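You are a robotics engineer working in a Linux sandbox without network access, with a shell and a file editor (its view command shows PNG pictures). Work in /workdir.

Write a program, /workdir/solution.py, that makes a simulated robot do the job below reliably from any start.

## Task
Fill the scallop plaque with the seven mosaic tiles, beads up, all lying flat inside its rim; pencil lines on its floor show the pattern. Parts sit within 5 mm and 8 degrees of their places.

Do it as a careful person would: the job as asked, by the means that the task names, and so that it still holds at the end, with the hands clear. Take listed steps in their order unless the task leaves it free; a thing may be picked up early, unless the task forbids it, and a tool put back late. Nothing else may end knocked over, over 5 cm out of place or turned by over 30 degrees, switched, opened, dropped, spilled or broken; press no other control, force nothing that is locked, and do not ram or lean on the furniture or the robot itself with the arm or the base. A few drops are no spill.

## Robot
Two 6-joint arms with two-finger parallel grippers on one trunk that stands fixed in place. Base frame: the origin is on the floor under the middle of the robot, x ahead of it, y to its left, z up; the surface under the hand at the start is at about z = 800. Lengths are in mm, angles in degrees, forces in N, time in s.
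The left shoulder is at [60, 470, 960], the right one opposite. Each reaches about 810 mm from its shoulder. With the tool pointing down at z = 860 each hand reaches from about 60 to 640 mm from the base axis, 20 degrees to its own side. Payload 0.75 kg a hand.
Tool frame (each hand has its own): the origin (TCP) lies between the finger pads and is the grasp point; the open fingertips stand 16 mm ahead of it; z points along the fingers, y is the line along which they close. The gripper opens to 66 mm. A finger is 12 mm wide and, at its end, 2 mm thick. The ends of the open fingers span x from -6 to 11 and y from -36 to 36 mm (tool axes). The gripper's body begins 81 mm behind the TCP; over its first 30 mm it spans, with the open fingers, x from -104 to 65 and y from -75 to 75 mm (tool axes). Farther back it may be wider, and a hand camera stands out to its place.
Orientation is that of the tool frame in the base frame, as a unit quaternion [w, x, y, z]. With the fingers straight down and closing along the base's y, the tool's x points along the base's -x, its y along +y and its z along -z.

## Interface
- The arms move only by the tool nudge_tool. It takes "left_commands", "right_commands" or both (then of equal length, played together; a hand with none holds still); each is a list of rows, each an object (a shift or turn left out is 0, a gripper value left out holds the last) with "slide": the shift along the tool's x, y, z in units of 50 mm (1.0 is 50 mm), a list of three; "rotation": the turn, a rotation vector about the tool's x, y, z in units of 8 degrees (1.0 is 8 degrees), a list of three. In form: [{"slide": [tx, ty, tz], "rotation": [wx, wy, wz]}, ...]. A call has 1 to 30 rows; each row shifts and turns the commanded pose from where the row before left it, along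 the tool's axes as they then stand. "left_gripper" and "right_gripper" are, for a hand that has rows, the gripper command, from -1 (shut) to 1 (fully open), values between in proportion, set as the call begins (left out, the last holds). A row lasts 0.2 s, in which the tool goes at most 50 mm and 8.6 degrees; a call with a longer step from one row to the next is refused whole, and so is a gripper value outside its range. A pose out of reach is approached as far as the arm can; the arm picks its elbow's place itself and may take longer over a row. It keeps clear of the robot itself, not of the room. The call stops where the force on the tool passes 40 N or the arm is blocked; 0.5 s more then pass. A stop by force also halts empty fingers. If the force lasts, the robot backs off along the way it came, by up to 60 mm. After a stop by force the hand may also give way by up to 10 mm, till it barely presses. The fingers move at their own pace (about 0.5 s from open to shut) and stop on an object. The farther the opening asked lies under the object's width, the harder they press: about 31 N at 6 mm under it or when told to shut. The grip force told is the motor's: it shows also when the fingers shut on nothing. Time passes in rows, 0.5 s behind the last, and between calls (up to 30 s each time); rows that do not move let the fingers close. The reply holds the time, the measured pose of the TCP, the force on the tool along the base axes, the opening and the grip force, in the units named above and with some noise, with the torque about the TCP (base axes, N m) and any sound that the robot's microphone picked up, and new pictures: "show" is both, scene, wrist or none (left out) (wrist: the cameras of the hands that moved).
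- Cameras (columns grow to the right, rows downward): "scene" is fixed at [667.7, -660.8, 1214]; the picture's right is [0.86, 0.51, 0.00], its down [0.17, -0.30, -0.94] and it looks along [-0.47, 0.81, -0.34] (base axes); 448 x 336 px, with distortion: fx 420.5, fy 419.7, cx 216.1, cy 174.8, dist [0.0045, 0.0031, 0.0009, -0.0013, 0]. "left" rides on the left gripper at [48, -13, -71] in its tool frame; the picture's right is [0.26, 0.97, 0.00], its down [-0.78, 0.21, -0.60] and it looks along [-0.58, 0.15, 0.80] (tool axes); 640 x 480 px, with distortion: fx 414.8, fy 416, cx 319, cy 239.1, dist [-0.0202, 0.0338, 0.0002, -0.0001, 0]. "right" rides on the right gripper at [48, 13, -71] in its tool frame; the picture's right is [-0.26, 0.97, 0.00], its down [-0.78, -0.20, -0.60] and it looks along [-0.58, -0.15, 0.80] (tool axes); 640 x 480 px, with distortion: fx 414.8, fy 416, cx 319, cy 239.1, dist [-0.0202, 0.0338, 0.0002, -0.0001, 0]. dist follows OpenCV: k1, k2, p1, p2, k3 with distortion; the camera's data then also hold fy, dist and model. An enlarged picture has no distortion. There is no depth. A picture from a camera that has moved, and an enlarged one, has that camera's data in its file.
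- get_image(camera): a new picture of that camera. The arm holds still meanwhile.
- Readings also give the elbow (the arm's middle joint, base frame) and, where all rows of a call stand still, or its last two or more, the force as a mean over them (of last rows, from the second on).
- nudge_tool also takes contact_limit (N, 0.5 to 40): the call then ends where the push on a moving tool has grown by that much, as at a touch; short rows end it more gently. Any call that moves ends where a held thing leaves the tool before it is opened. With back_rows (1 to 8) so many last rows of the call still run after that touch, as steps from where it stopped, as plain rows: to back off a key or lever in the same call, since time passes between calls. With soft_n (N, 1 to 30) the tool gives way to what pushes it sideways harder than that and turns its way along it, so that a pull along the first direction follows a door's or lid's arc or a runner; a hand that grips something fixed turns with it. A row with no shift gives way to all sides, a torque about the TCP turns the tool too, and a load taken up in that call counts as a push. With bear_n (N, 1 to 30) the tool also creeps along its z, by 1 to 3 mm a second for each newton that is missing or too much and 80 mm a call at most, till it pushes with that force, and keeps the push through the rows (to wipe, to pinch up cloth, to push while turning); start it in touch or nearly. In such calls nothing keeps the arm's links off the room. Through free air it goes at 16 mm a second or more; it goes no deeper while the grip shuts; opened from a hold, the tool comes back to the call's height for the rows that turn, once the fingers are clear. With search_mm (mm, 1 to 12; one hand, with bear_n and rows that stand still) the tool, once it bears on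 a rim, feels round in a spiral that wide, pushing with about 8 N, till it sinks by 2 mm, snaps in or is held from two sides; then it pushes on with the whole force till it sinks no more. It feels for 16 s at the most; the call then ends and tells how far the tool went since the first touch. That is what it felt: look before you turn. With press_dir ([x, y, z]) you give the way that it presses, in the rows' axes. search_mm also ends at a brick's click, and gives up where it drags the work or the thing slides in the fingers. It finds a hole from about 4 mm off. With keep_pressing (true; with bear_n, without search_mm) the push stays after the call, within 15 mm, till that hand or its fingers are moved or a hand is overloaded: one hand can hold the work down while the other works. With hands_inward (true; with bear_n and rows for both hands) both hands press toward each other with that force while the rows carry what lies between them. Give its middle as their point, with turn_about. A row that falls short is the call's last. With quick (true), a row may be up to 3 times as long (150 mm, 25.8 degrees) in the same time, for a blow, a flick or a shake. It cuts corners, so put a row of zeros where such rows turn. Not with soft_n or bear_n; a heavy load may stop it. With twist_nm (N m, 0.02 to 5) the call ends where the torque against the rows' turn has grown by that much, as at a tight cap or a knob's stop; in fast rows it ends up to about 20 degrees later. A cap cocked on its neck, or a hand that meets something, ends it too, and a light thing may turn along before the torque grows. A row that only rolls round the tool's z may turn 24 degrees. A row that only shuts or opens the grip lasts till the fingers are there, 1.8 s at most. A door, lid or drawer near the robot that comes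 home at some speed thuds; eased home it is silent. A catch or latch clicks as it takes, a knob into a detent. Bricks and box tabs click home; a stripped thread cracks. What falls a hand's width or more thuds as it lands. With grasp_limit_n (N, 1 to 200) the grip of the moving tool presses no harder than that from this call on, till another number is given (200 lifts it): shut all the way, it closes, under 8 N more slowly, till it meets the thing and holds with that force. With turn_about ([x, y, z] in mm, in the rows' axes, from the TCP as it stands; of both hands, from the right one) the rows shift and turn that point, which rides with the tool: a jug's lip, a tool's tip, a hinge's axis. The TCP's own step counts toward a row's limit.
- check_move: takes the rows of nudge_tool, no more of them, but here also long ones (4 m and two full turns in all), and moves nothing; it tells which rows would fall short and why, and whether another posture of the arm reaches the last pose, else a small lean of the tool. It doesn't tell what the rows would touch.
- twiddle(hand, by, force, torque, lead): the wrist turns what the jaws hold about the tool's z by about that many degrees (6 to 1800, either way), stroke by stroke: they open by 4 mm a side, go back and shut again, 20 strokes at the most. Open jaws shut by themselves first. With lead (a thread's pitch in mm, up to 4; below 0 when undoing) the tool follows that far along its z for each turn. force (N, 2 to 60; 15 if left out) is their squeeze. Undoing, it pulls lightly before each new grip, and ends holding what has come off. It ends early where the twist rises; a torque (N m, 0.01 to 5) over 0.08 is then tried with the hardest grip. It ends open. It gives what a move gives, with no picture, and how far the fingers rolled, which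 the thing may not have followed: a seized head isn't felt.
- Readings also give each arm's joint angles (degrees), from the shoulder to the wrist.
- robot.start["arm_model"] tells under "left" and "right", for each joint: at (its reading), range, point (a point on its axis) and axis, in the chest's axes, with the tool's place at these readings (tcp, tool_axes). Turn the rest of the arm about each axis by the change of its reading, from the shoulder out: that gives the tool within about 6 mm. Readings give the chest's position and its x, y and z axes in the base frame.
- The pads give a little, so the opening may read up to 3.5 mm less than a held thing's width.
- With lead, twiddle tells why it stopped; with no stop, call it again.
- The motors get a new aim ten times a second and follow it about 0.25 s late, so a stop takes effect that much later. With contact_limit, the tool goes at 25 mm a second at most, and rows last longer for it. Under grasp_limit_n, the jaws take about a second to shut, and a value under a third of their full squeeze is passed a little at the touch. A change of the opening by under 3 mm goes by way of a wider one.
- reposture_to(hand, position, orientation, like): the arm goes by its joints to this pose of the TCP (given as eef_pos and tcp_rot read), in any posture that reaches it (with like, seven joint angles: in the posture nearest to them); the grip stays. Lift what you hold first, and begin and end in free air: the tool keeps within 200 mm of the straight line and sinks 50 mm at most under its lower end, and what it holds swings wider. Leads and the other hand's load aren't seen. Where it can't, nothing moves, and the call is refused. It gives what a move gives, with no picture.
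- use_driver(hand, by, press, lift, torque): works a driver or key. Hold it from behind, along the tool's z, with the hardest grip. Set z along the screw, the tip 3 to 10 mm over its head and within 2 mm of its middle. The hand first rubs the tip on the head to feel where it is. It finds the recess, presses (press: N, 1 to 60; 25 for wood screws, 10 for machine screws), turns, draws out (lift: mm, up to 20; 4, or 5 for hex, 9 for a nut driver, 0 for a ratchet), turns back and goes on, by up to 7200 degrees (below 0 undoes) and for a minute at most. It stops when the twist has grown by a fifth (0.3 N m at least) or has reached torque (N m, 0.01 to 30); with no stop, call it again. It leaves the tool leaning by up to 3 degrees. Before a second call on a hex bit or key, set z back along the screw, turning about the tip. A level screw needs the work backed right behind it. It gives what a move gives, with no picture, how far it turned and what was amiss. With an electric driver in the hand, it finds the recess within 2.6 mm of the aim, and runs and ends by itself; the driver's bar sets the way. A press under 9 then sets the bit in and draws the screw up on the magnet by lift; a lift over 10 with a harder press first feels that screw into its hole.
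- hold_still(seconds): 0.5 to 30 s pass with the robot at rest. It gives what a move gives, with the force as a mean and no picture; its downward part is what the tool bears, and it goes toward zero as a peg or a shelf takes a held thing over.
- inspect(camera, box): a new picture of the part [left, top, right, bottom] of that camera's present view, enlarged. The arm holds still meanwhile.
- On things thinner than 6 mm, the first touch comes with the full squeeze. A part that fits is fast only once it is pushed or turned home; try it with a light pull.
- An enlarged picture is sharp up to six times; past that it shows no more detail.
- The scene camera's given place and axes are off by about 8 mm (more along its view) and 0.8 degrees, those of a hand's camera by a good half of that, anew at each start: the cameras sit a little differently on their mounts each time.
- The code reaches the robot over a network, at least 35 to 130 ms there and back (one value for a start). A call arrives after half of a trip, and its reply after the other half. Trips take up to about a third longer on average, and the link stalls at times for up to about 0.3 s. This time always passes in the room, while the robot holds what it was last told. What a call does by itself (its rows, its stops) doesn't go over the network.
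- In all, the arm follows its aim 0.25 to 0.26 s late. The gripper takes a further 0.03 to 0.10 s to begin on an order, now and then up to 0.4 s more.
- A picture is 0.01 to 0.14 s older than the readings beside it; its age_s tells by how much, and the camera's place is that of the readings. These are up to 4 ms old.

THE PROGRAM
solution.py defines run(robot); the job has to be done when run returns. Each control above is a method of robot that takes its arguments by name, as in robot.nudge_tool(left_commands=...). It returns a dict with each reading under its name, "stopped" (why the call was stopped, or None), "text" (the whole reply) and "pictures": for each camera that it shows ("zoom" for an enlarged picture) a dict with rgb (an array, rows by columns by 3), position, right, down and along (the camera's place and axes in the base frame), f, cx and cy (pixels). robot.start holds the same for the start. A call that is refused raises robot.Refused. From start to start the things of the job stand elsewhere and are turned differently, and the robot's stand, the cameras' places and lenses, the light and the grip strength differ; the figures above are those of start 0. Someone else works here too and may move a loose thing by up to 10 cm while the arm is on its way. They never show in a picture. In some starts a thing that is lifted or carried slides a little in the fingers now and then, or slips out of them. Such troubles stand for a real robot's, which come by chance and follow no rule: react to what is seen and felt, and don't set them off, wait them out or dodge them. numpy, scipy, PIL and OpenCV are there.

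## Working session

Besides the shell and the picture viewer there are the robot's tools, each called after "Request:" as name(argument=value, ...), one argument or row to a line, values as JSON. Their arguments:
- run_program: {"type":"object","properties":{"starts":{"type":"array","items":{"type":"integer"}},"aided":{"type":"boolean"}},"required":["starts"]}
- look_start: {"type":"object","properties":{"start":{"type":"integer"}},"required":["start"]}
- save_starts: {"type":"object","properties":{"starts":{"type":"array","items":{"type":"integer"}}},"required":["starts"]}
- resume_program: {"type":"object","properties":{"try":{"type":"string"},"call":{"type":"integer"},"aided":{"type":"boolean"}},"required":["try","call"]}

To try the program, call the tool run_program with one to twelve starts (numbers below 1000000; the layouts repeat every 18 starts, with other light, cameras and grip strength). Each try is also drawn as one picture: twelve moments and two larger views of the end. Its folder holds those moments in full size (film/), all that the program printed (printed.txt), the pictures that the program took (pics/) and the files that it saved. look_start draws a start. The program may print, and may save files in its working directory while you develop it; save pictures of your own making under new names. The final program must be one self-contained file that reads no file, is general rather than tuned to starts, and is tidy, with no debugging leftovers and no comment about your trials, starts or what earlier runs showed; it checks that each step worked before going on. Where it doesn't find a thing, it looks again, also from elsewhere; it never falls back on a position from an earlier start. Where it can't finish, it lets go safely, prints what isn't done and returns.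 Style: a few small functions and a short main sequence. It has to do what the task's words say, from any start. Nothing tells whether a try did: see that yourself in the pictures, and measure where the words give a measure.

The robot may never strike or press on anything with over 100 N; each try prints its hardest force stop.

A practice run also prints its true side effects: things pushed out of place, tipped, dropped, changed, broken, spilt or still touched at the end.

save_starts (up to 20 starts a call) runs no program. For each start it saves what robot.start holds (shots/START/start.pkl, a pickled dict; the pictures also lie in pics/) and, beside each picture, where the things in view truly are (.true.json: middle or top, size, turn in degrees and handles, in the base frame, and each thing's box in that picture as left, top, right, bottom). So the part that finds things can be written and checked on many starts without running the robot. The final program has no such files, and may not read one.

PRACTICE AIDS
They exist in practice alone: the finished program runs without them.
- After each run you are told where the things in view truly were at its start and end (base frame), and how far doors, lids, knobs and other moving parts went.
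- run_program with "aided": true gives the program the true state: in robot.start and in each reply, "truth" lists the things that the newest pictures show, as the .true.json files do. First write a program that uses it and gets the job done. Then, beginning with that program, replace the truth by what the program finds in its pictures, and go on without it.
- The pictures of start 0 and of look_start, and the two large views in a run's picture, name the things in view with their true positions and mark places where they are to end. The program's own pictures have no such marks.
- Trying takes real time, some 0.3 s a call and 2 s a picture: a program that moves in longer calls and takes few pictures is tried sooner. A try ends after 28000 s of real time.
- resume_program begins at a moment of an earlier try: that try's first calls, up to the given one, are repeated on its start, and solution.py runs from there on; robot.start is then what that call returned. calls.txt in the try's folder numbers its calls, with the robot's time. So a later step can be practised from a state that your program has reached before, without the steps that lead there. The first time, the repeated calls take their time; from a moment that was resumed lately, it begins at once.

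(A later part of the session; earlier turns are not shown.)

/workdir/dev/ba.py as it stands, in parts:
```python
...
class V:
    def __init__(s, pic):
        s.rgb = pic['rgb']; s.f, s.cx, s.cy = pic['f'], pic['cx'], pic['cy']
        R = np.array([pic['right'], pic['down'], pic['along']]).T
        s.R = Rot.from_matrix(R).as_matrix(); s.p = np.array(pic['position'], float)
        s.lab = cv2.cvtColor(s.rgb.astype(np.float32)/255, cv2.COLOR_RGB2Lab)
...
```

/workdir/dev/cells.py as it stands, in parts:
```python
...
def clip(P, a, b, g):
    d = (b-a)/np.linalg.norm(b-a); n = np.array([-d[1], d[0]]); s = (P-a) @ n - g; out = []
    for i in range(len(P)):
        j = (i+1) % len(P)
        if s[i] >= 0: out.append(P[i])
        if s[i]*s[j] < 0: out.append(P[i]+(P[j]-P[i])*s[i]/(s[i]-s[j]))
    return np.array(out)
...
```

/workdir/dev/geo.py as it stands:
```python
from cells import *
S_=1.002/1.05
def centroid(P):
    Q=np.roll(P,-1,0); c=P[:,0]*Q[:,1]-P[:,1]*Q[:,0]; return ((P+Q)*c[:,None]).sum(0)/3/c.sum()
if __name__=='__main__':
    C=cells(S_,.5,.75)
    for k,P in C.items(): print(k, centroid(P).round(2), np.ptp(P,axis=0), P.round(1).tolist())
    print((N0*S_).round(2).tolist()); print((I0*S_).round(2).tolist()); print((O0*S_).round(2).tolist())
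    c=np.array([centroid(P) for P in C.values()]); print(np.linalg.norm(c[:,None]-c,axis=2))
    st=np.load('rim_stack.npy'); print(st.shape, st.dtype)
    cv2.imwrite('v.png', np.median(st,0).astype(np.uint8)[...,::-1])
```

```bash
mkdir -p /workdir/dev/src; cd /workdir/dev/src; cat > a_geo.py <<'E'
"""Fill the scallop plaque with its seven mosaic tiles.

Each tile is taken by its bead and guided into its cell by the hand's camera: models of the
tiles and of the plaque are fitted to the edges in the pictures. A tile that no arm can bring
to its cell in one go is set down on a free spot of the table and taken up anew.
Lengths are in mm, angles in degrees, and poses are 4 x 4 matrices.
"""
import itertools

import cv2
import numpy as np
from numpy.linalg import inv, norm
from scipy.optimize import minimize
from scipy.spatial.transform import Rotation


class Setback(Exception):
    """A step did not work out; the tile has to be looked for and tried again."""


# ---------------------------------------------------------------- poses

def pose(shift=(0, 0, 0), turn=(0, 0, 0)):
    matrix = np.eye(4)
    matrix[:3, :3] = Rotation.from_rotvec(turn, degrees=True).as_matrix()
    matrix[:3, 3] = shift
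    return matrix


def flat(x, y, z, yaw=0):
    return pose((x, y, z), (0, 0, yaw))


def up(height):
    return flat(0, 0, height)


def between(a, b):
    """The shift and the turn that lead from pose a to pose b, in the axes of a."""
    step = inv(a) @ b
    return np.r_[step[:3, 3], Rotation.from_matrix(step[:3, :3]).as_rotvec(degrees=True)]


def apply(matrix, points):
    return points @ matrix[:3, :3].T + matrix[:3, 3]


def at_height(polygon, z):
    return np.c_[polygon, np.full(len(polygon), z)]


def circle(radius, corners):
    angle = np.arange(corners) * 2 * np.pi / corners
    return radius * np.c_[np.cos(angle), np.sin(angle)]


def mirrored(half):
    return np.r_[half, np.array(half)[::-1] * (-1, 1)]


def sides(polygon):
    """Outward normals and offsets of the sides of a counter-clockwise polygon."""
    normals = (np.roll(polygon, -1, 0) - polygon)[:, ::-1] * (1, -1)
    normals /= norm(normals, axis=1, keepdims=True)
    return normals, (normals * polygon).sum(1)


# ---------------------------------------------------------------- the parts

TABLE, FLOOR, RIM = 800., 16., 22.5
THICK, BEAD_TOP, BEAD_RADIUS, CAP_RADIUS = 6.5, 22.8, 9., 5.
WELL = mirrored([(24.24, -65.46), (81.05, 2.94), (67.57, 31.88), (44.97, 53.4), (15.77, 65.05)])
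SHELL = mirrored([(44.4, -78.4), (45, -58.3), (92, 2.6), (86, 29), (63, 57.5), (32.5, 75), (3, 80.5)])
HUBS = np.array([(-28.75, -34.99), (21.68, -24.39), (23.42, 5.98), (20.11, 11.01), (-10.78, 20.53), (-23.21, 12.44)])
SPOKES = np.array([(-37.48, -45.33), (38.18, -45.62), (79.6, 5.96), (40.56, 55.46), (-13.53, 64.79), (-68.3, 23.73)])
# name: hue, chroma, place of the bead and outline of the tile in the plaque; in the order of laying
TILES = {
    'yellow': (89, 48, (1.2, -47.1), [(-23.9, -64.7), (23.9, -64.7), (38.6, -47), (21.5, -24.9), (-28.5, -35.4), (-38.4, -47.2)]),
    'teal': (192, 25, (-48.7, -6.1), [(-70.5, 23.8), (-80.2, 3.1), (-39.1, -46.4), (-29.2, -34.8), (-23.8, 12.1)]),
    'blue': (273, 26, (45.3, -13.3), [(39.3, -46.2), (80.2, 3.1), (79.1, 5.5), (23.9, 5.5), (22.2, -24.2)]),
    'purple': (304, 35, (-34.5, 36), [(-14, 64.3), (-15.6, 64.3), (-44.6, 52.8), (-66.9, 31.4), (-70.1, 24.7), (-23.3, 13), (-11.3, 20.8)]),
    'orange': (52, 44, (48.1, 23.9), [(78.6, 6.5), (66.9, 31.4), (44.6, 52.8), (40.6, 54.3), (20.7, 11.1), (23.7, 6.5)]),
    'green': (140, 36, (10.1, 41.2), [(39.7, 54.7), (15.6, 64.3), (-13, 64.3), (-10.3, 20.9), (19.8, 11.6)]),
    'pink': (24, 25, (-3, -7.3), [(-28.2, -34.4), (21.2, -24), (22.9, 5.8), (19.8, 10.6), (-10.7, 20), (-22.7, 12.1)]),
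}
COLOUR = {name: tile[:2] for name, tile in TILES.items()} | {'gold': (88, 42), 'wood': (91, 13)}
CELL = {name: flat(*tile[2], FLOOR) for name, tile in TILES.items()}
OUTLINE = {name: np.subtract(tile[3], tile[2]) for name, tile in TILES.items()}
FINGER = np.array([(-6.6, 33.85, -4.3), (-1.3, 32.75, 15.2), (8.6, 32.75, 15.2), (8.6, 34.35, 15.2), (13, 41.4, -4.3)])


def edge_points(path, closed=True, trim=1.2):
    """Points along a path, with its direction; the channel of an edge is higher to its left."""
    rows = []
    for a, b in zip(path, np.roll(path, -1, 0) if closed else path[1:]):
        length = norm(b - a)
        way = (b - a) / length
        spots = np.arange(trim + (length - 2 * trim) % 1.5 / 2, length - trim, 1.5) if trim else [length / 2]
        rows += [np.r_[a + way * spot, way] for spot in spots]
    return np.array(rows)


def prism(polygon, bottom, top, grow=0.):
    """A convex solid as rows of planes (normal, offset)."""
    normals, offsets = sides(polygon)
    return np.r_[np.c_[normals, 0 * offsets, offsets + grow], [(0, 0, 1, top + grow), (0, 0, -1, grow - bottom)]]


def plaque_edges():
    strokes = [*zip(HUBS, np.roll(HUBS, -1, 0)), *zip(HUBS, SPOKES)]
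    parts = [edge_points(at_height(WELL[::-1], RIM))]
    for stroke in strokes:
        for line in np.array(stroke), np.array(stroke[::-1]):
            parts.append(edge_points(at_height(line - .45 * sides(line)[0][0], FLOOR + .3), False, 3))
    hinge = edge_points(at_height(SHELL[[-3, -2, -1, 0, 1, 2]], RIM), False, 5)
    return {'light': np.concatenate(parts), 'wood': hinge}


def tile_edges(name):
    slab = [edge_points(at_height(OUTLINE[name], z)) for z in (THICK, 0)]
    return {name: np.concatenate(slab), 'gold': edge_points(at_height(circle(CAP_RADIUS, 30), BEAD_TOP), trim=0)}


def solids(name, grow):
    if name == 'plaque':
        inner = zip(WELL, np.roll(WELL, -1, 0))
        return [prism(np.array([a, a * 1.12, b * 1.12, b]), 0, RIM, -.3) for a, b in inner]
    return [prism(OUTLINE[name], 0, THICK, grow), prism(circle(BEAD_RADIUS + 1, 10), THICK, BEAD_TOP - .5)]


EDGES = {name: tile_edges(name) for name in TILES} | {'plaque': plaque_edges()}
EDGES['fingers'] = {'dark': np.r_[edge_points(FINGER[::-1], False, .6), edge_points(FINGER * (1, -1, 1), False, .6)]}


E
cat > b_vis.py <<'E'
# ---------------------------------------------------------------- seeing

def white_of(picture):
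    rgb = picture['rgb'].reshape(-1, 3) / 255
    level = rgb.min(1)
    return np.median(rgb[level >= np.percentile(level, 80)], 0)


class View:
    """A picture without distortion and colour cast, with the pose of its camera."""

    def __init__(self, picture, white, correction=np.eye(4)):
        f, cx, cy, rgb = picture['f'], picture['cx'], picture['cy'], picture['rgb']
        self.lens = np.array([(f, 0, cx), (0, f, cy), (0, 0, 1.)])
        lens = np.array([(f, 0, cx), (0, picture.get('fy', f), cy), (0, 0, 1.)])
        maps = cv2.initUndistortRectifyMap(lens, picture.get('dist'), None, self.lens, rgb.shape[1::-1], cv2.CV_32F)
        rgb = cv2.remap(np.float32(rgb / 255 * .8 / white), *maps, cv2.INTER_LINEAR, borderMode=cv2.BORDER_REPLICATE)
        self.lab = cv2.cvtColor(cv2.GaussianBlur(rgb, (0, 0), .7), cv2.COLOR_RGB2Lab)
        self.chroma = norm(self.lab[..., 1:], axis=2)
        dark = np.uint8((self.lab[..., 0] < 28) & (self.chroma < 7) | (self.lab[..., 0] < 14))
        self.hidden = cv2.dilate(cv2.morphologyEx(dark, cv2.MORPH_OPEN, np.ones((9, 9))), np.ones((9, 9))) > 0
        axes = np.c_[picture['right'], picture['down'], picture['along']]
        self.camera = correction @ pose(picture['position'], Rotation.from_matrix(axes).as_rotvec(degrees=True))
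        self.channels = {'dark': -self.lab[..., 0] / 40}

    def channel(self, name):
        """How much of a colour each pixel has; NaN where the robot hides the view."""
        if name not in self.channels:
            if name == 'light':
                level = self.lab[..., 0] / 30
            elif name == 'tinted':
                level = self.chroma / 16
            else:
                hue, chroma = COLOUR[name]
                turned = (self.lab[..., 1] + 1j * self.lab[..., 2]) * np.exp(-1j * np.radians(hue))
                level = np.clip((turned.real - 1.3 * np.maximum(abs(turned.imag) - 3, 0)) / chroma, 0, 1.3)
            self.channels[name] = np.float32(np.where(self.hidden, np.nan, level))
        return self.channels[name]

    def project(self, points):
        rays = apply(inv(self.camera), points) @ self.lens.T
        return rays[..., :2] / np.maximum(rays[..., 2:], 1)

    def sample(self, image, pixels):
        return cv2.remap(image, np.float32(pixels), None, cv2.INTER_LINEAR, borderValue=np.nan)


def in_sight(points, eye, blockers):
    """Which points can be seen from the eye past the given (name, pose, growth) of things."""
    clear = np.ones(len(points), bool)
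    for name, place, grow in blockers:
        start, end = apply(inv(place), points), apply(inv(place), eye)
        for planes in solids(name, grow):
            slope = (end - start) @ planes[:, :3].T + 1e-9
            cut = (planes[:, 3] - start @ planes[:, :3].T) / slope
            clear &= np.where(slope < 0, cut, 0).max(1).clip(0) >= np.where(slope > 0, cut, 1).min(1)
    return clear


def edge_offsets(view, channel, points, ways, reach):
    """For edge points in camera axes: the way to the picture's edge, its gradient and its weight."""
    slant = points[:, :2] / points[:, 2:]
    normal = (ways[:, :2] - slant * ways[:, 2:])[:, ::-1] * (-1, 1)
    normal /= norm(normal, axis=1, keepdims=True)
    scale = view.lens[0, 0] / points[:, 2:]
    sigma = np.maximum(reach * scale, 1.1)
    steps = np.linspace(-3, 3, 41) * sigma
    pixels = (slant * view.lens[0, 0] + view.lens[:2, 2])[:, None] + steps[..., None] * normal[:, None]
    profile = view.sample(view.channel(channel), pixels)
    drop = np.nan_to_num(-np.diff(profile) - .012 * np.diff(steps)).clip(0)
    steps = (steps[:, 1:] + steps[:, :-1]) / 2
    pull = drop * np.exp(-.5 * (steps / sigma) ** 2)
    mass = pull.sum(1)
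    offset = (pull * steps).sum(1) / (mass + 1e-6) / scale[:, 0]
    weight = np.where(np.isnan(profile[:, 20]), np.nan, mass ** 2 / (mass ** 2 + .15 ** 2))
    return offset, np.c_[normal, -(normal * slant).sum(1)], weight


def fit(view, guess, members, slack, reach=4., around=None):
    """Fit a rigid group of things, {name: pose in the group}, to the edges in a view.

    slack tells how far the guess may be off along and about each axis, and around holds other
    things that may be in the way. Gives the pose, the share of the edge points in sight that
    lie on an edge, and their number.
    """
    parts = [(channel, apply(place, edge[:, :3]), edge[:, 3:] @ place[:3, :3].T)
             for name, place in members.items() for channel, edge in EDGES[name].items()]
    points = np.concatenate([part[1] for part in parts])
    place, firmness = guess, np.diag(.7 ** 2 / np.square(slack))
    for step, sigma in enumerate(np.r_[np.geomspace(reach, .3, 14), [.3] * 4]):
        to_camera = inv(view.camera) @ place
        if step % 6 == 0:
            blockers = [(name, spot, -.3) for name, spot in members.items() if name != 'fingers']
            blockers += [(name, inv(place) @ spot, margin) for name, (spot, margin) in (around or {}).items()]
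            seen = in_sight(points, inv(to_camera)[:3, 3], blockers)
        found = [edge_offsets(view, channel, apply(to_camera, spots), ways @ to_camera[:3, :3].T, sigma)
                 for channel, spots, ways in parts]
        offset, gradient, weight = map(np.concatenate, zip(*found))
        used = seen & ~np.isnan(weight)
        gradient = gradient @ to_camera[:3, :3]
        rows = np.c_[gradient, np.radians(np.cross(points, gradient))][used]
        weighted = rows.T * weight[used]
        change = np.linalg.solve(weighted @ rows + firmness, weighted @ offset[used] + firmness @ between(place, guess))
        place = place @ pose(change[:3], change[3:])
    return place, weight[used].sum() / (used.sum() + 10), int(used.sum())


def guesses(view, name, near, radius):
    """Places near a point where the colours look like the thing lying flat, the best first."""
    if name == 'plaque':
        outline, channel, top, pitch, hole = SHELL, 'tinted', RIM - 4, 4., 0
    else:
        outline, channel, top, pitch, hole = OUTLINE[name], name, THICK, 2., 6
    half, count = 28, int(radius / pitch) + 28
    grid = np.stack(np.meshgrid(*[np.arange(-count, count + 1) * pitch] * 2, [top]), -1)[:, :, 0] + near
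    ground = np.nan_to_num((view.sample(view.channel(channel), view.project(grid)) - .38) * 4).clip(-1, 1)
    peaks = []
    for yaw in range(0, 360, 8):
        corners = apply(flat(0, 0, 0, yaw), at_height(outline, 0))[:, :2] / pitch + half
        inside = cv2.fillPoly(np.zeros((2 * half + 1,) * 2, np.float32), [np.int32(corners * 16)], 1, shift=4)
        stamp = cv2.circle(2 * inside - cv2.dilate(inside, np.ones((9, 9))), (half, half), hole, 0, -1)
        _, score, _, (i, j) = cv2.minMaxLoc(cv2.matchTemplate(ground, stamp / abs(stamp).sum(), cv2.TM_CCORR))
        peaks.append((score, flat(*grid[j + half, i + half] - (0, 0, top), yaw)))
    tops = [now for before, now, after in zip(peaks[-1:] + peaks, peaks, peaks[1:] + peaks)
            if now[0] >= max(before[0], after[0])]
    tops.sort(key=lambda peak: -peak[0])
    return [place for score, place in tops[:5] if score > max(.35, tops[0][0] - .2)]


E
cd ..; cat > tv.py <<'E'
import pickle, json, sys, time
exec(open('/workdir/dev/src/a_geo.py').read()); exec(open('/workdir/dev/src/b_vis.py').read())
np.set_printoptions(precision=2, suppress=True, linewidth=200)
def tool_of(r,h):
    w,*v=r[h+'_tcp_rot']; return pose(r[h+'_eef_pos'],Rotation.from_quat([*v,w]).as_rotvec(degrees=True))
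def rgb_of(v): return np.ascontiguousarray((cv2.cvtColor(v.lab,cv2.COLOR_Lab2RGB)*255).clip(0,255).astype(np.uint8)[...,::-1])
def draw(im,v,place,members,k=1,col=(0,0,255),around=None):
    bl=[(n,place@s,-.3) for n,s in members.items() if n!='fingers']+[(n,s,m) for n,(s,m) in (around or {}).items()]
    for n,s in members.items():
        for e in EDGES[n].values():
            X=apply(place@s,e[:,:3]); X=X[in_sight(X,v.camera[:3,3],bl)]
            for u in v.project(X):
                if abs(u).max()<2000: cv2.circle(im,tuple(((u+.5)*k*16-8).round().astype(int)),8*k//2,col,-1,cv2.LINE_AA,4)
def truth_pose(t):
    n=t['name'].split()[0]; T=flat(*t['centre'][:2],800,t['yaw'])
    if n=='scallop': return 'plaque',T
    if n not in TILES: return None,None
    P=OUTLINE[n]; return n,T@flat(*(-(P.max(0)+P.min(0))/2),0)
E
cat > t1.py <<'E'
from tv import *
ims=[]
for n in range(int(sys.argv[1]),int(sys.argv[2])):
    s=pickle.load(open(f'../shots/{n}/start.pkl','rb'))
    for h in ('left','right'):
        t0=time.time()
        T=dict(truth_pose(t) for t in json.load(open(f'../shots/{n}/pics/000_{h}.true.json'))['things'])
        p=s['pictures'][h]; v=View(p,white_of(p)); tool=tool_of(s,h); im=rgb_of(v)
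        F,q,c=fit(v,tool,{'fingers':np.eye(4)},(4,4,4,.2,.2,.2),5.); draw(im,v,F,{'fingers':np.eye(4)},col=(0,255,0))
        print(n,h,'fingers',between(tool,F),'%.2f'%q,c)
        v=View(p,white_of(p),tool@inv(F))
        for name in ['plaque',*TILES]:
            R=[fit(v,g,{name:np.eye(4)},(20,20,12,2,2,15),5. if name=='plaque' else 3.) for g in guesses(v,name,(450,100,800),400)]
            if not R: continue
            R.sort(key=lambda r:-r[1]); P,q,c=R[0]
            print('   ',name,between(T[name],P).round(1) if name in T else None,c,np.array([r[1] for r in R]))
            draw(im,v,P,{name:np.eye(4)})
        ims.append(im)
print(time.time()-t0)
cv2.imwrite('v.png',np.vstack([np.hstack(ims[i:i+3]) for i in range(0,len(ims)-2,3)][:3]))
E
python3 t1.py 0 6
```

```text
0 left fingers [ 0.52 -0.33  3.24 -0.06  0.01  0.1 ] 0.83 68
    plaque [ 2.1  0.9  0.4 -0.6  1.1  2.6] 443 [0.85 0.19 0.19 0.16 0.12]
    blue [-6.6 -3.3 -3.2 -0.5 -0.9  2.2] 223 [0.86]
    orange [-10.   -0.   -5.9   0.4   0.8   2.9] 207 [0.82 0.66 0.66]
    pink [-0.5 12.9 -4.4 -0.1 -0.8  2.6] 201 [0.8  0.62 0.62 0.57 0.57]
0 right fingers [ 0.51 -0.85  2.28 -0.04  0.01  0.09] 0.84 68
    yellow [-2.4  9.3 -6.7  2.   0.4 -0.5] 205 [0.78 0.61]
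    teal [-11.8  -0.2  -8.    0.2   2.7  -1. ] 243 [0.83]
    blue [ 535.  -167.8  -19.7    8.3   -1.    37.6] 203 [0.17 0.15 0.11 0.09 0.06]
    purple [ -8.1   2.5 -13.7   1.    1.4  -0.2] 154 [0.67 0.63 0.47 0.42 0.38]
    orange [ 379.8 -662.8    3.7   -0.2    1.  -153. ] 113 [0.04 0.01 0.01 0.   0.  ]
    green [ 437.8 -553.9    5.2    0.1   -0.2  -97.5] 194 [0.02 0.01]Traceback (most recent call last):
  File "/workdir/dev/t1.py", line 7, in <module>
    T=dict(truth_pose(t) for t in json.load(open(f'../shots/{n}/pics/000_{h}.true.json'))['things'])
  File "/workdir/dev/t1.py", line 7, in <genexpr>
    T=dict(truth_pose(t) for t in json.load(open(f'../shots/{n}/pics/000_{h}.true.json'))['things'])
           ~~~~~~~~~~^^^
  File "/workdir/dev/tv.py", line 15, in truth_pose
    n=t['name'].split()[0]; T=flat(*t['centre'][:2],800,t['yaw'])
                                                        ~^^^^^^^
KeyError: 'yaw'
```

View /workdir/dev/v.png

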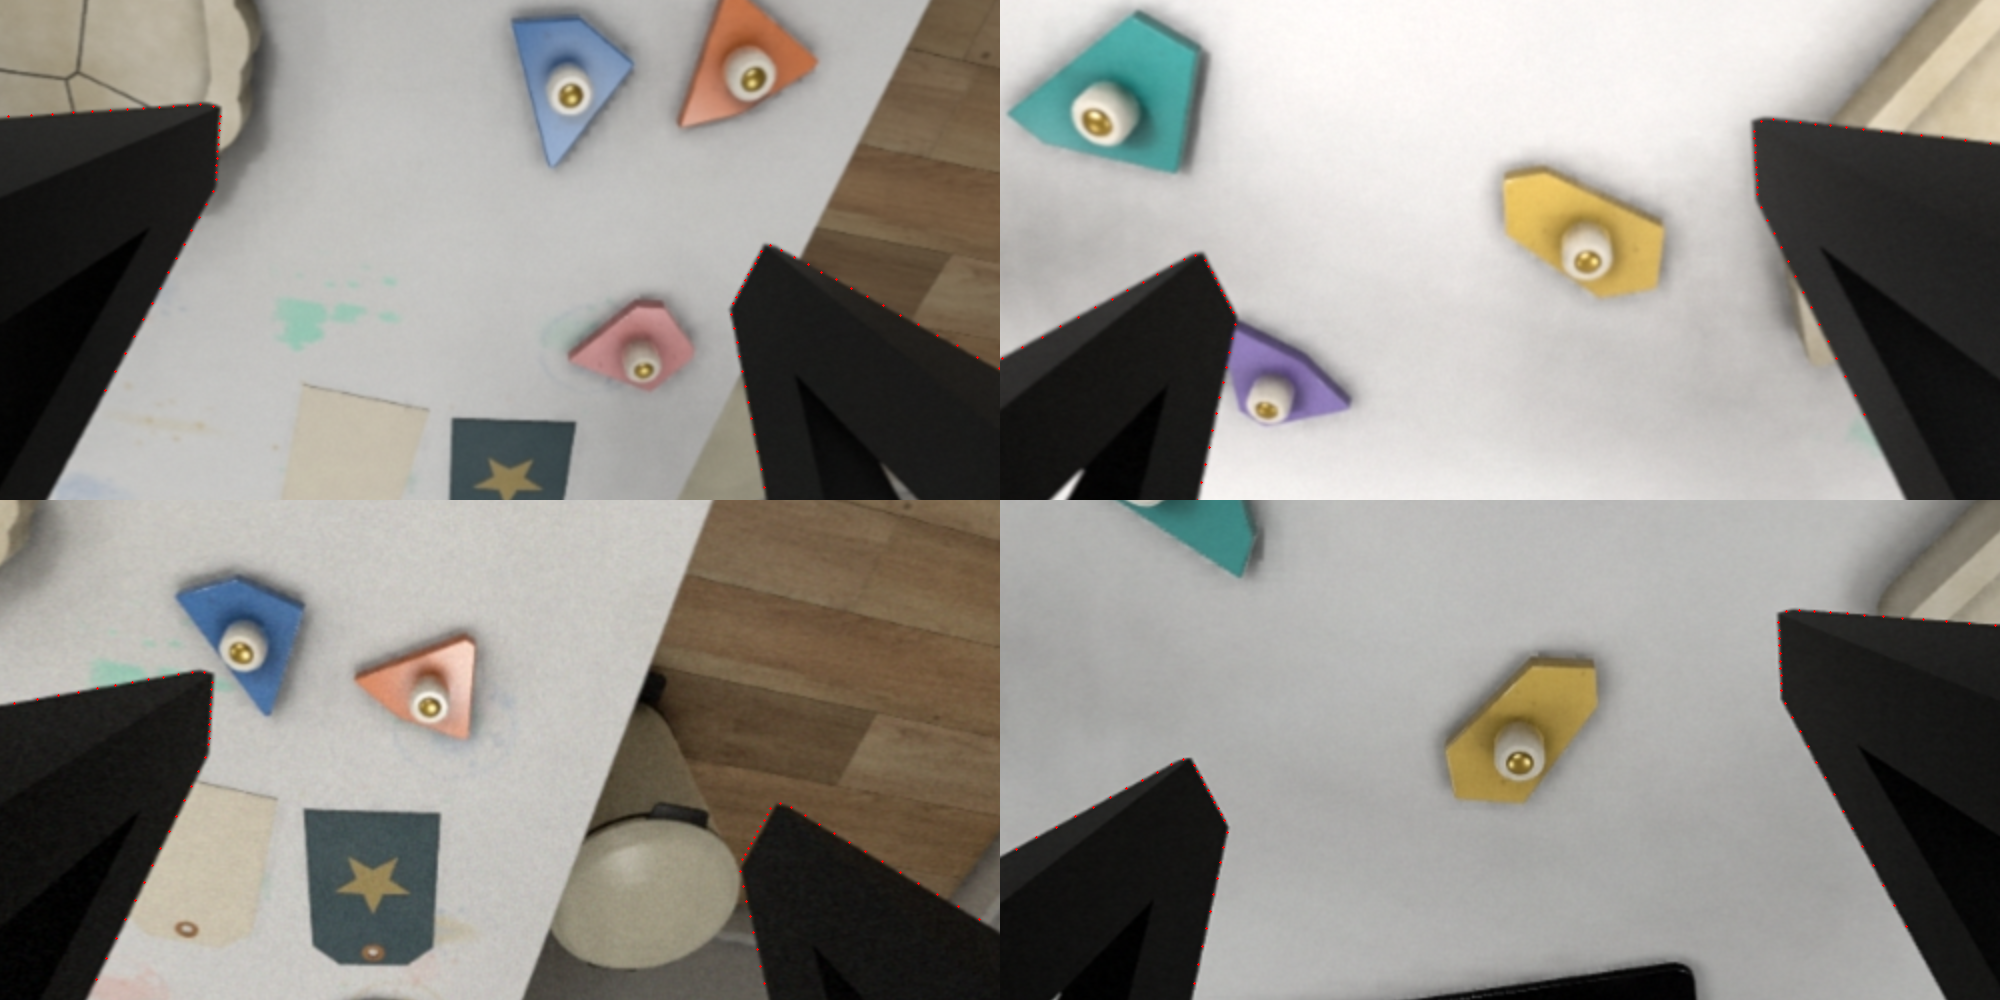

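```bash
cd /workdir/dev; sed -i "s/t\['yaw'\])$/t.get('yaw',0))/" tv.py; python3 t1.py 1 10 | grep -v '\[0\.[0-2]'
```

```text
1 left fingers [-3.66  1.04 -3.64  0.03 -0.01 -0.06] 0.83 68
    blue [  2.3 -17.1  -3.3  -2.7  -0.2   0.9] 215 [0.87]
    orange [  9.2 -15.3   2.5  -1.1  -1.1   2. ] 207 [0.7  0.57 0.54]
    pink [ 104.8 -141.4  -15.5   -4.4   -7.2 -146.5] 177 [0.52 0.49 0.48 0.39 0.38]
1 right fingers [ 2.19  0.01 -2.92  0.03  0.01 -0.04] 0.86 68
    yellow [ -0.4 -11.1  -8.7  -2.3   1.9  -1. ] 195 [0.8  0.62]
    teal [-5.6 12.4 -1.   3.3 -0.3 -0.3] 160 [0.83]
    pink [-560.9 -739.2  -64.3  -11.5    8.5  123. ] 184 [0.32 0.27 0.25 0.23 0.01]
2 left fingers [-1.4  -1.86 -1.58 -0.11 -0.    0.18] 0.82 68
    blue [  6.1 -23.4  -5.4  -2.2  -1.2  -2.1] 168 [0.86 0.51]
    purple [-441.7 -324.7    0.     0.     0.    25. ] 123 [0. 0. 0. 0. 0.]
    orange [28.4  5.5 -2.6  0.2 -2.  -2.2] 148 [0.78 0.72 0.69]
    green [-22.5  -3.8  -2.8   0.2   2.4  -1.7] 205 [0.81 0.63 0.58 0.56 0.5 ]
    pink [-134.4  223.7  -22.     2.6   -2.6   39.1] 165 [0.52 0.49 0.47 0.4 ]
2 right fingers [-0.01  2.93  0.83  0.08 -0.   -0.15] 0.85 68
    plaque [ 5.6 -6.3  1.2 -1.9 -0.   0.7] 384 [0.87 0.35 0.26 0.25 0.23]
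    yellow [-0.2  8.8 -6.8 -0.1 -1.6  0.2] 141 [0.73 0.67 0.4  0.37]
    teal [-5.7  7.4  1.6  1.9 -0.9  0.4] 196 [0.78]
    purple [ 8.3  4.2 -1.7 -0.5 -1.   0.3] 70 [0.8  0.01 0.01 0.01]
3 left fingers [-2.88  3.54  4.55 -0.03  0.01  0.04] 0.86 68
    plaque [ 5.1  3.5  3.1  1.5 -0.2 -1.5] 504 [0.72 0.33 0.3  0.29 0.19]
    orange [-8.9 -8.9  2.  -1.5  1.1 -1.6] 194 [0.77 0.63 0.62]
    green [-7.7  2.8 -0.3 -0.5  2.2 -1.2] 208 [0.87 0.62 0.57 0.51 0.51]
    pink [ 8.6  5.7  5.2  0.8 -0.7 -1.2] 192 [0.73 0.6  0.54 0.52 0.51]
3 right fingers [ 7.77  1.17 -6.42  0.04  0.01 -0.06] 0.84 68
    yellow [  3.4 -15.6  -6.4  -2.3   0.1  -0. ] 236 [0.86 0.6 ]
    blue [14.   4.6 -7.1 -0.9 -0.   2.2] 119 [0.69 0.6  0.36 0.25 0.25]
    purple [-18.    7.3   2.    1.8   2.1   0. ] 177 [0.77 0.77 0.54 0.53 0.48]
    orange [-498.1  366.9    0.     0.     0.   -82. ] 85 [0.]
4 left fingers [ 4.74 -0.41 -5.98 -0.02  0.01  0.02] 0.85 68
    blue [19.8 -0.8 -2.   1.  -1.6  1.2] 224 [0.76 0.5  0.48]
    orange [-6.4 22.  -7.1  1.8 -0.1  1.5] 185 [0.71 0.55 0.54]
    green [-10.7   2.5 -11.    0.2   2.3   2.2] 184 [0.83 0.7  0.69 0.61 0.59]
    pink [ 122.  -181.7   -9.    -4.1   -5.  -107.3] 207 [0.5  0.39 0.37 0.37 0.33]
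4 right fingers [ 4.71  4.94 -6.14 -0.03  0.01  0.06] 0.86 68
    yellow [-4.  -8.4 -7.6 -1.1  1.1 -1.1] 113 [0.83 0.71 0.55]
    teal [-8.1 -8.7 -4.3 -0.8 -1.4 -2.6] 155 [0.61 0.44 0.36]
    blue [196.2 324.2  14.5  -0.2   0.2  98.7] 181 [0.39 0.34 0.09 0.09 0.07]
    purple [ 5.8  5.1 -7.3  1.  -1.1 -0.2] 197 [0.87 0.54 0.53]
5 left fingers [ 0.52  2.18 -1.93  0.02 -0.   -0.05] 0.80 68
    orange [134.4 271.4   0.    0.    0.  142. ] 91 [0.]
    pink [ -3.1 -25.9 -10.7  -3.5   0.5  -0.2] 198 [0.85 0.53 0.52]
5 right fingers [ 0.24  2.29 -0.67  0.01  0.01 -0.02] 0.85 68
    yellow [ 8.8 -9.7 -6.2 -1.5 -0.9 -3.6] 194 [0.81 0.59]
    blue [ 337.2 -356.6    9.9   -0.6   -0.9  -60.7] 173 [0.35 0.31 0.2  0.   0.  ]
    purple [-7.4 12.7 -1.6  1.8  0.5 -2.8] 172 [0.83 0.48 0.46]
6 left fingers [ 3.07  2.72 -1.1  -0.09  0.01  0.14] 0.85 68
    plaque [-10.3 -30.7 -17.3   0.7  -3.1   4.3] 514 [0.46 0.25 0.19]
    blue [ 19.3  28.6 -10.6   2.5  -0.5   1.5] 205 [0.8]
    orange [-38.3  -7.2  -8.6  -1.1   2.1   1.8] 183 [0.71 0.61 0.6 ]
    green [-0.9 30.1 -7.2  3.3  0.9  2.2] 192 [0.81 0.57 0.53 0.5  0.47]
    pink [-28.1   4.1   9.2   0.9   3.5   1.9] 195 [0.64 0.4  0.39 0.39 0.38]
6 right fingers [ 4.74 -1.64 -0.92  0.13  0.02 -0.26] 0.84 68
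    yellow [-0.2  2.  -9.3 -0.7  0.6  1.8] 206 [0.81 0.6 ]
    teal [ 0.4 -2.7 -7.   0.  -1.2  2.5] 216 [0.81]
    purple [ 0.8  0.4 -2.2 -0.1 -0.6  1.6] 159 [0.66 0.47 0.44 0.44 0.17]
7 left fingers [ 6.28 -3.4  -1.63 -0.08  0.02  0.15] 0.83 68
    blue [-12.6  10.3  -3.5   0.9   2.2   1.1] 204 [0.89 0.36]
7 right fingers [-1.17 -0.16 -4.04  0.   -0.    0.01] 0.82 68
    plaque [-2.9 10.1  9.5  0.3  0.9 -3.1] 456 [0.91 0.37 0.32 0.3  0.17]
    yellow [-616.7   94.6  -63.1    1.5   -4.1   70.5] 194 [0.34]
    blue [612.4 233.4 -91.5  20.2   0.1  77.8] 203 [0.37 0.33 0.32 0.28 0.26]
    purple [ 5.9  7.6 -8.   0.7 -1.5 -3.5] 209 [0.84 0.53 0.51]
    pink [-439.6 -696.4  -48.2  -16.9   -2.4  139.3] 183 [0.36 0.29 0.27 0.26 0.26]
8 left fingers [-0.68 -0.14  0.12  0.02  0.   -0.03] 0.82 68
    plaque [13.9 -9.5  7.  -0.2 -1.7 -2.9] 577 [0.82 0.23 0.22 0.2  0.07]
    blue [-4.3 14.4 -1.8  0.1 -0.2 -1.9] 224 [0.82 0.58 0.51]
    orange [21.2 -5.9 -1.9 -0.1 -1.6 -2.2] 145 [0.81 0.73 0.7 ]
    green [  1.3 -10.2  -8.4  -1.   -0.8  -2.9] 97 [0.82 0.74 0.61 0.56]
    pink [-10.4  -3.8  -3.6   0.4   0.6  -2.9] 181 [0.84 0.61 0.59 0.54 0.54]
8 right fingers [ 1.92  2.31 -5.74  0.03  0.01 -0.03] 0.84 68
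    teal [ 2.3  8.7 -5.4  3.9 -1.3  3. ] 214 [0.59 0.22]
    pink [-524.1 -614.1    5.8   -6.1    5.   -77.8] 185 [0.43 0.43 0.42 0.41 0.39]
9 left fingers [ 3.22  3.6   0.55 -0.02  0.01 -0.  ] 0.84 68
    plaque [  0.4 -18.4   2.   -3.3  -0.8   0.9] 468 [0.91 0.12 0.11 0.1  0.1 ]
    orange [-21.5   2.5  -8.6  -1.4   2.9   1.3] 207 [0.82 0.65 0.63]
    green [-8.8 22.4 -8.3  2.5  1.2  1.4] 209 [0.85 0.66 0.62 0.61 0.53]
    pink [-28.7 220.9  -9.7   7.5   7.5 118.9] 181 [0.53 0.49 0.48 0.48 0.37]
9 right fingers [-2.22 -0.92  6.46 -0.02  0.01  0.04] 0.86 68
    yellow [ 2.7 -3.6 -4.8 -0.3 -0.3  1.2] 214 [0.86 0.61]
    teal [ 1.9 -3.9 -3.4  0.  -0.5  1.9] 226 [0.82]
    pink [202.4 776.4 -43.2  -2.9  10.1 -19.4] 181 [0.35 0.33 0.26 0.26 0.25]
2.4808077812194824
```

View /workdir/dev/v.png

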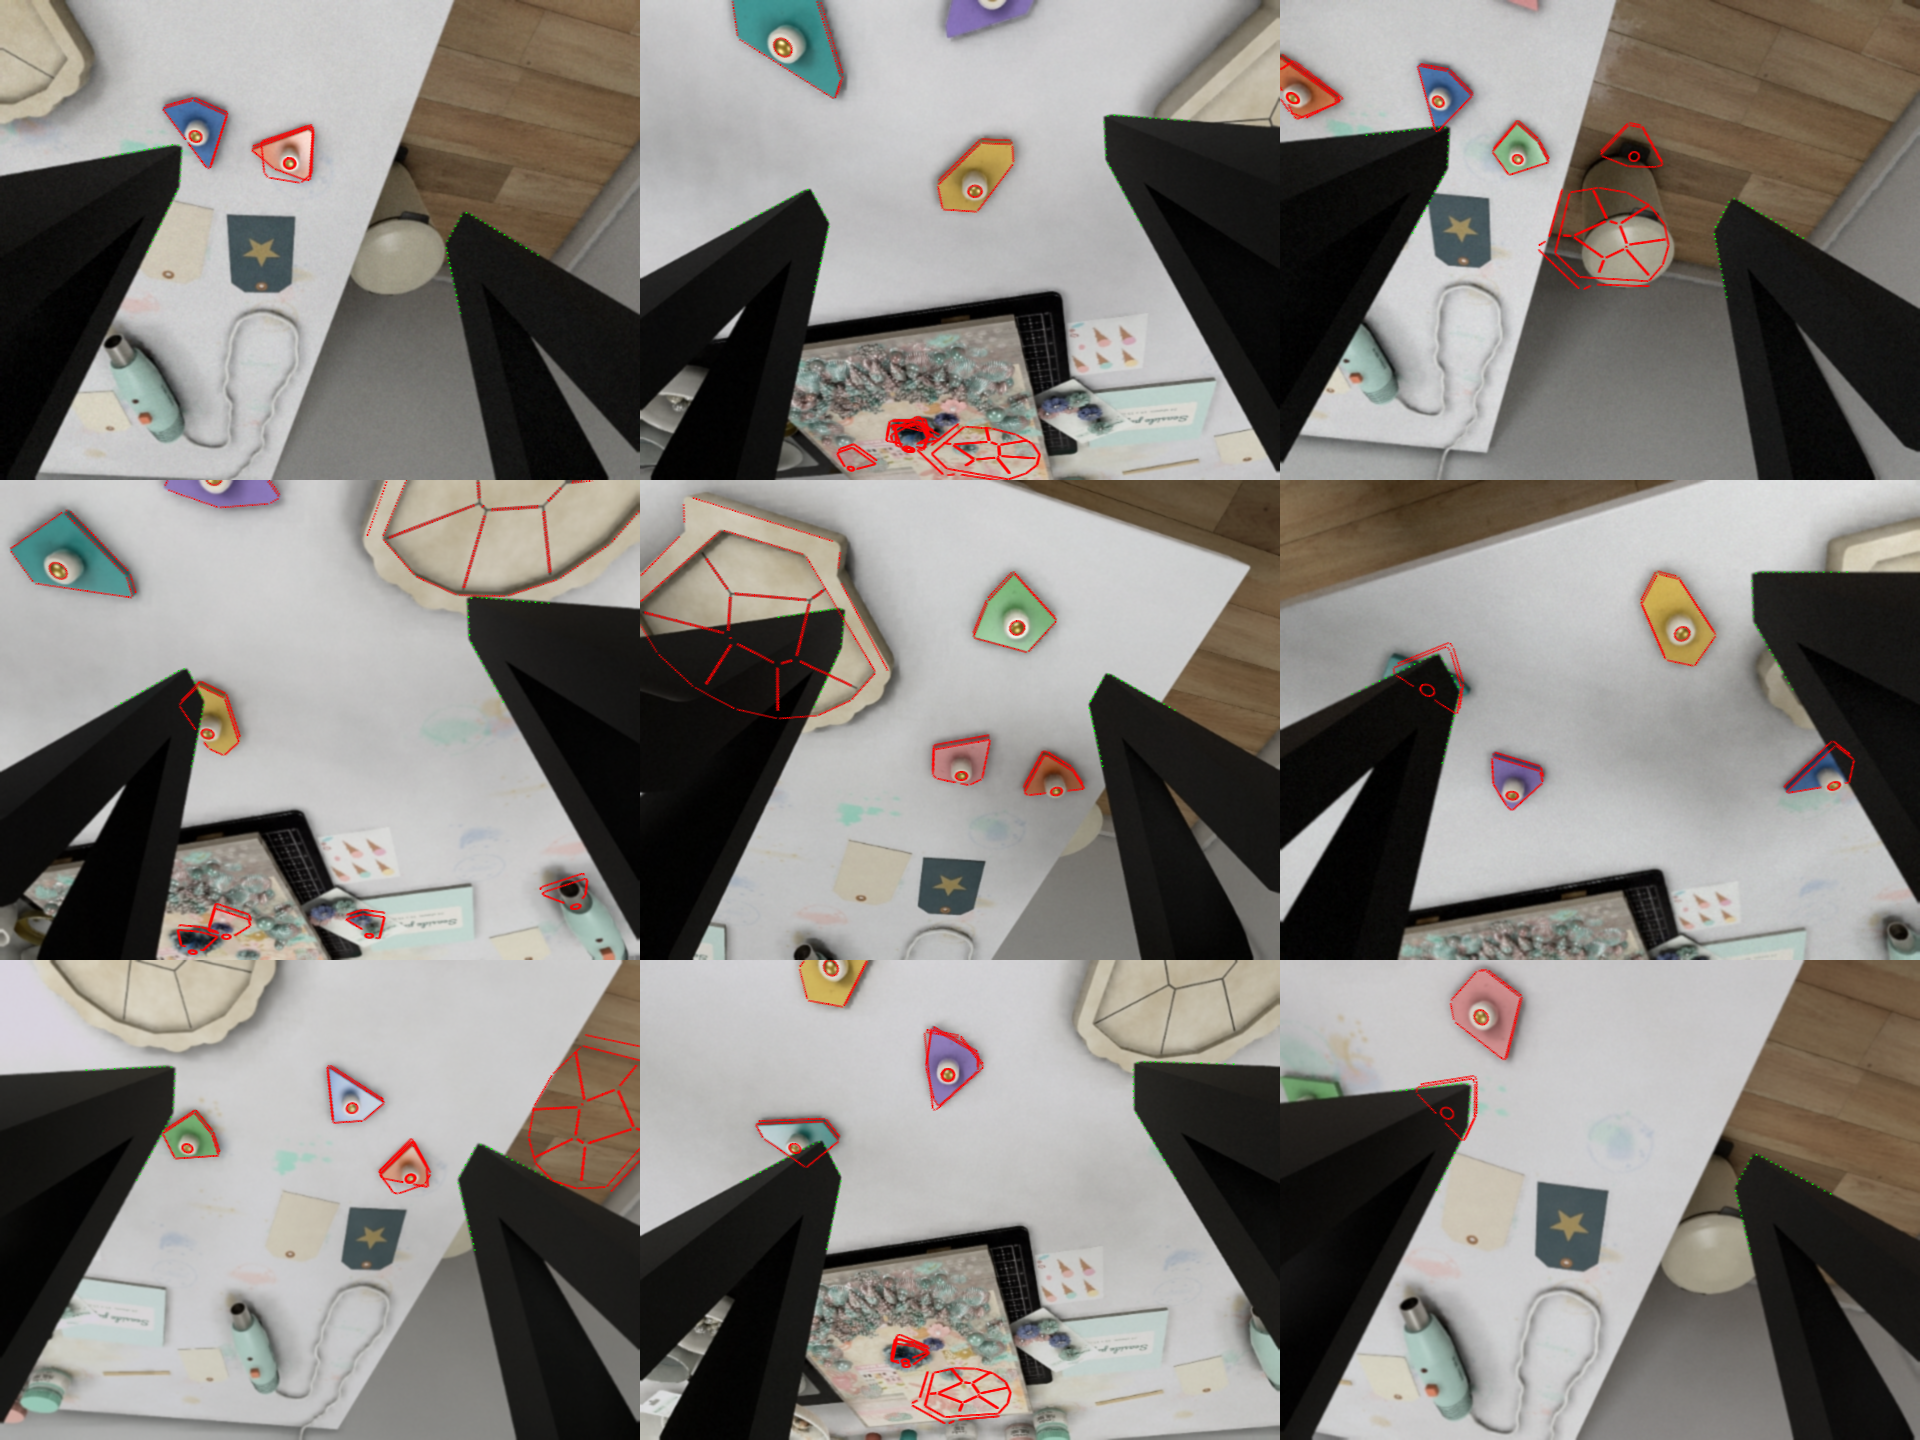

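```bash
cd /workdir/dev; df -h /workdir | tail -1; head -12 ../runs/005_start0/calls.txt | cut -c1-150; cat > outl.py <<'E'
from geo import *
import ba_tiles as bt
st=np.load('rim_stack.npy')
labs=np.array([cv2.cvtColor(im.astype(np.float32)/255,cv2.COLOR_RGB2Lab) for im in st])
b=np.where(labs[...,0]>30,labs[...,2],np.nan)
m=np.nan_to_num(np.nanpercentile(b[:,::1,::1],30,axis=0)); m=cv2.GaussianBlur(m.astype(np.float32),(0,0),1.5)
print(m[450,170],m[600,150],m[60,600],m[120,600])
mask=(m>(m[450,170]+m[60,600])/2).astype(np.uint8)
c=max(cv2.findContours(mask,cv2.RETR_EXTERNAL,cv2.CHAIN_APPROX_NONE)[0],key=len)[:,0].astype(float)
P=np.c_[-110+.2*c[:,0],95-.2*c[:,1]]; P=((P-bt.o)@bt.Q.T*1.05-[0,68.6])*S_
ang=np.degrees(np.arctan2(abs(P[:,0]),-P[:,1])); r=np.linalg.norm(P,axis=1)
A=np.arange(0,180.1,.25); f=lambda s:np.interp(A,np.sort(ang[s]),r[s][np.argsort(ang[s])])
R1,R2=f(P[:,0]>0),f(P[:,0]<0); print(np.abs(R1-R2).max(), np.median(np.abs(R1-R2)))
R=(R1+R2)/2; H=np.c_[R*np.sin(np.radians(A)),-R*np.cos(np.radians(A))]
a=cv2.approxPolyDP(H.astype(np.float32),.45,False)[:,0]; print(len(a),[tuple(x) for x in a.astype(float).round(1).tolist()])
im=np.full((900,1000,3),255,np.uint8); tp=lambda P:((np.array(P)*[5,-5])+[500,450]).astype(np.int32)
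cv2.polylines(im,[tp(P)],True,(0,0,0)); cv2.polylines(im,[tp(a),tp(a*[-1,1])],False,(0,0,255)); cv2.imwrite('v.png',im)
E
python3 outl.py 2>&1 | grep -v Warn
```

```text
/dev/vda        252G  1.7G   80G   3% /
1 2.8 s nudge_tool
2 5.0 s nudge_tool
3 6.1 s nudge_tool
4 6.9 s nudge_tool
5 7.8 s nudge_tool
6 8.6 s nudge_tool
7 9.4 s nudge_tool
8 10.3 s nudge_tool
9 11.1 s nudge_tool
10 11.9 s nudge_tool
11 12.8 s nudge_tool
12 13.6 s nudge_tool
  return fnb._ureduce(a,
16.607038 6.699079 6.549614 16.073738
0.8102652761927658 0.17286218053601488
31 [(0.0, -78.7), (39.2, -78.7), (43.1, -77.8), (44.7, -74.4), (44.6, -61.4), (45.3, -57.5), (89.2, -4.7), (91.6, -0.4), (92.1, 3.6), (89.2, 12.1), (89.7, 15.8), (89.3, 21.0), (87.0, 26.6), (84.4, 29.9), (79.1, 34.0), (76.3, 38.9), (72.7, 42.8), (69.5, 51.0), (65.7, 55.1), (60.9, 57.8), (54.9, 59.4), (49.6, 63.5), (46.0, 65.1), (41.8, 70.2), (36.3, 73.7), (30.7, 75.0), (22.7, 74.3), (18.9, 75.6), (12.4, 76.3), (6.6, 79.5), (0.0, 80.8)]
```

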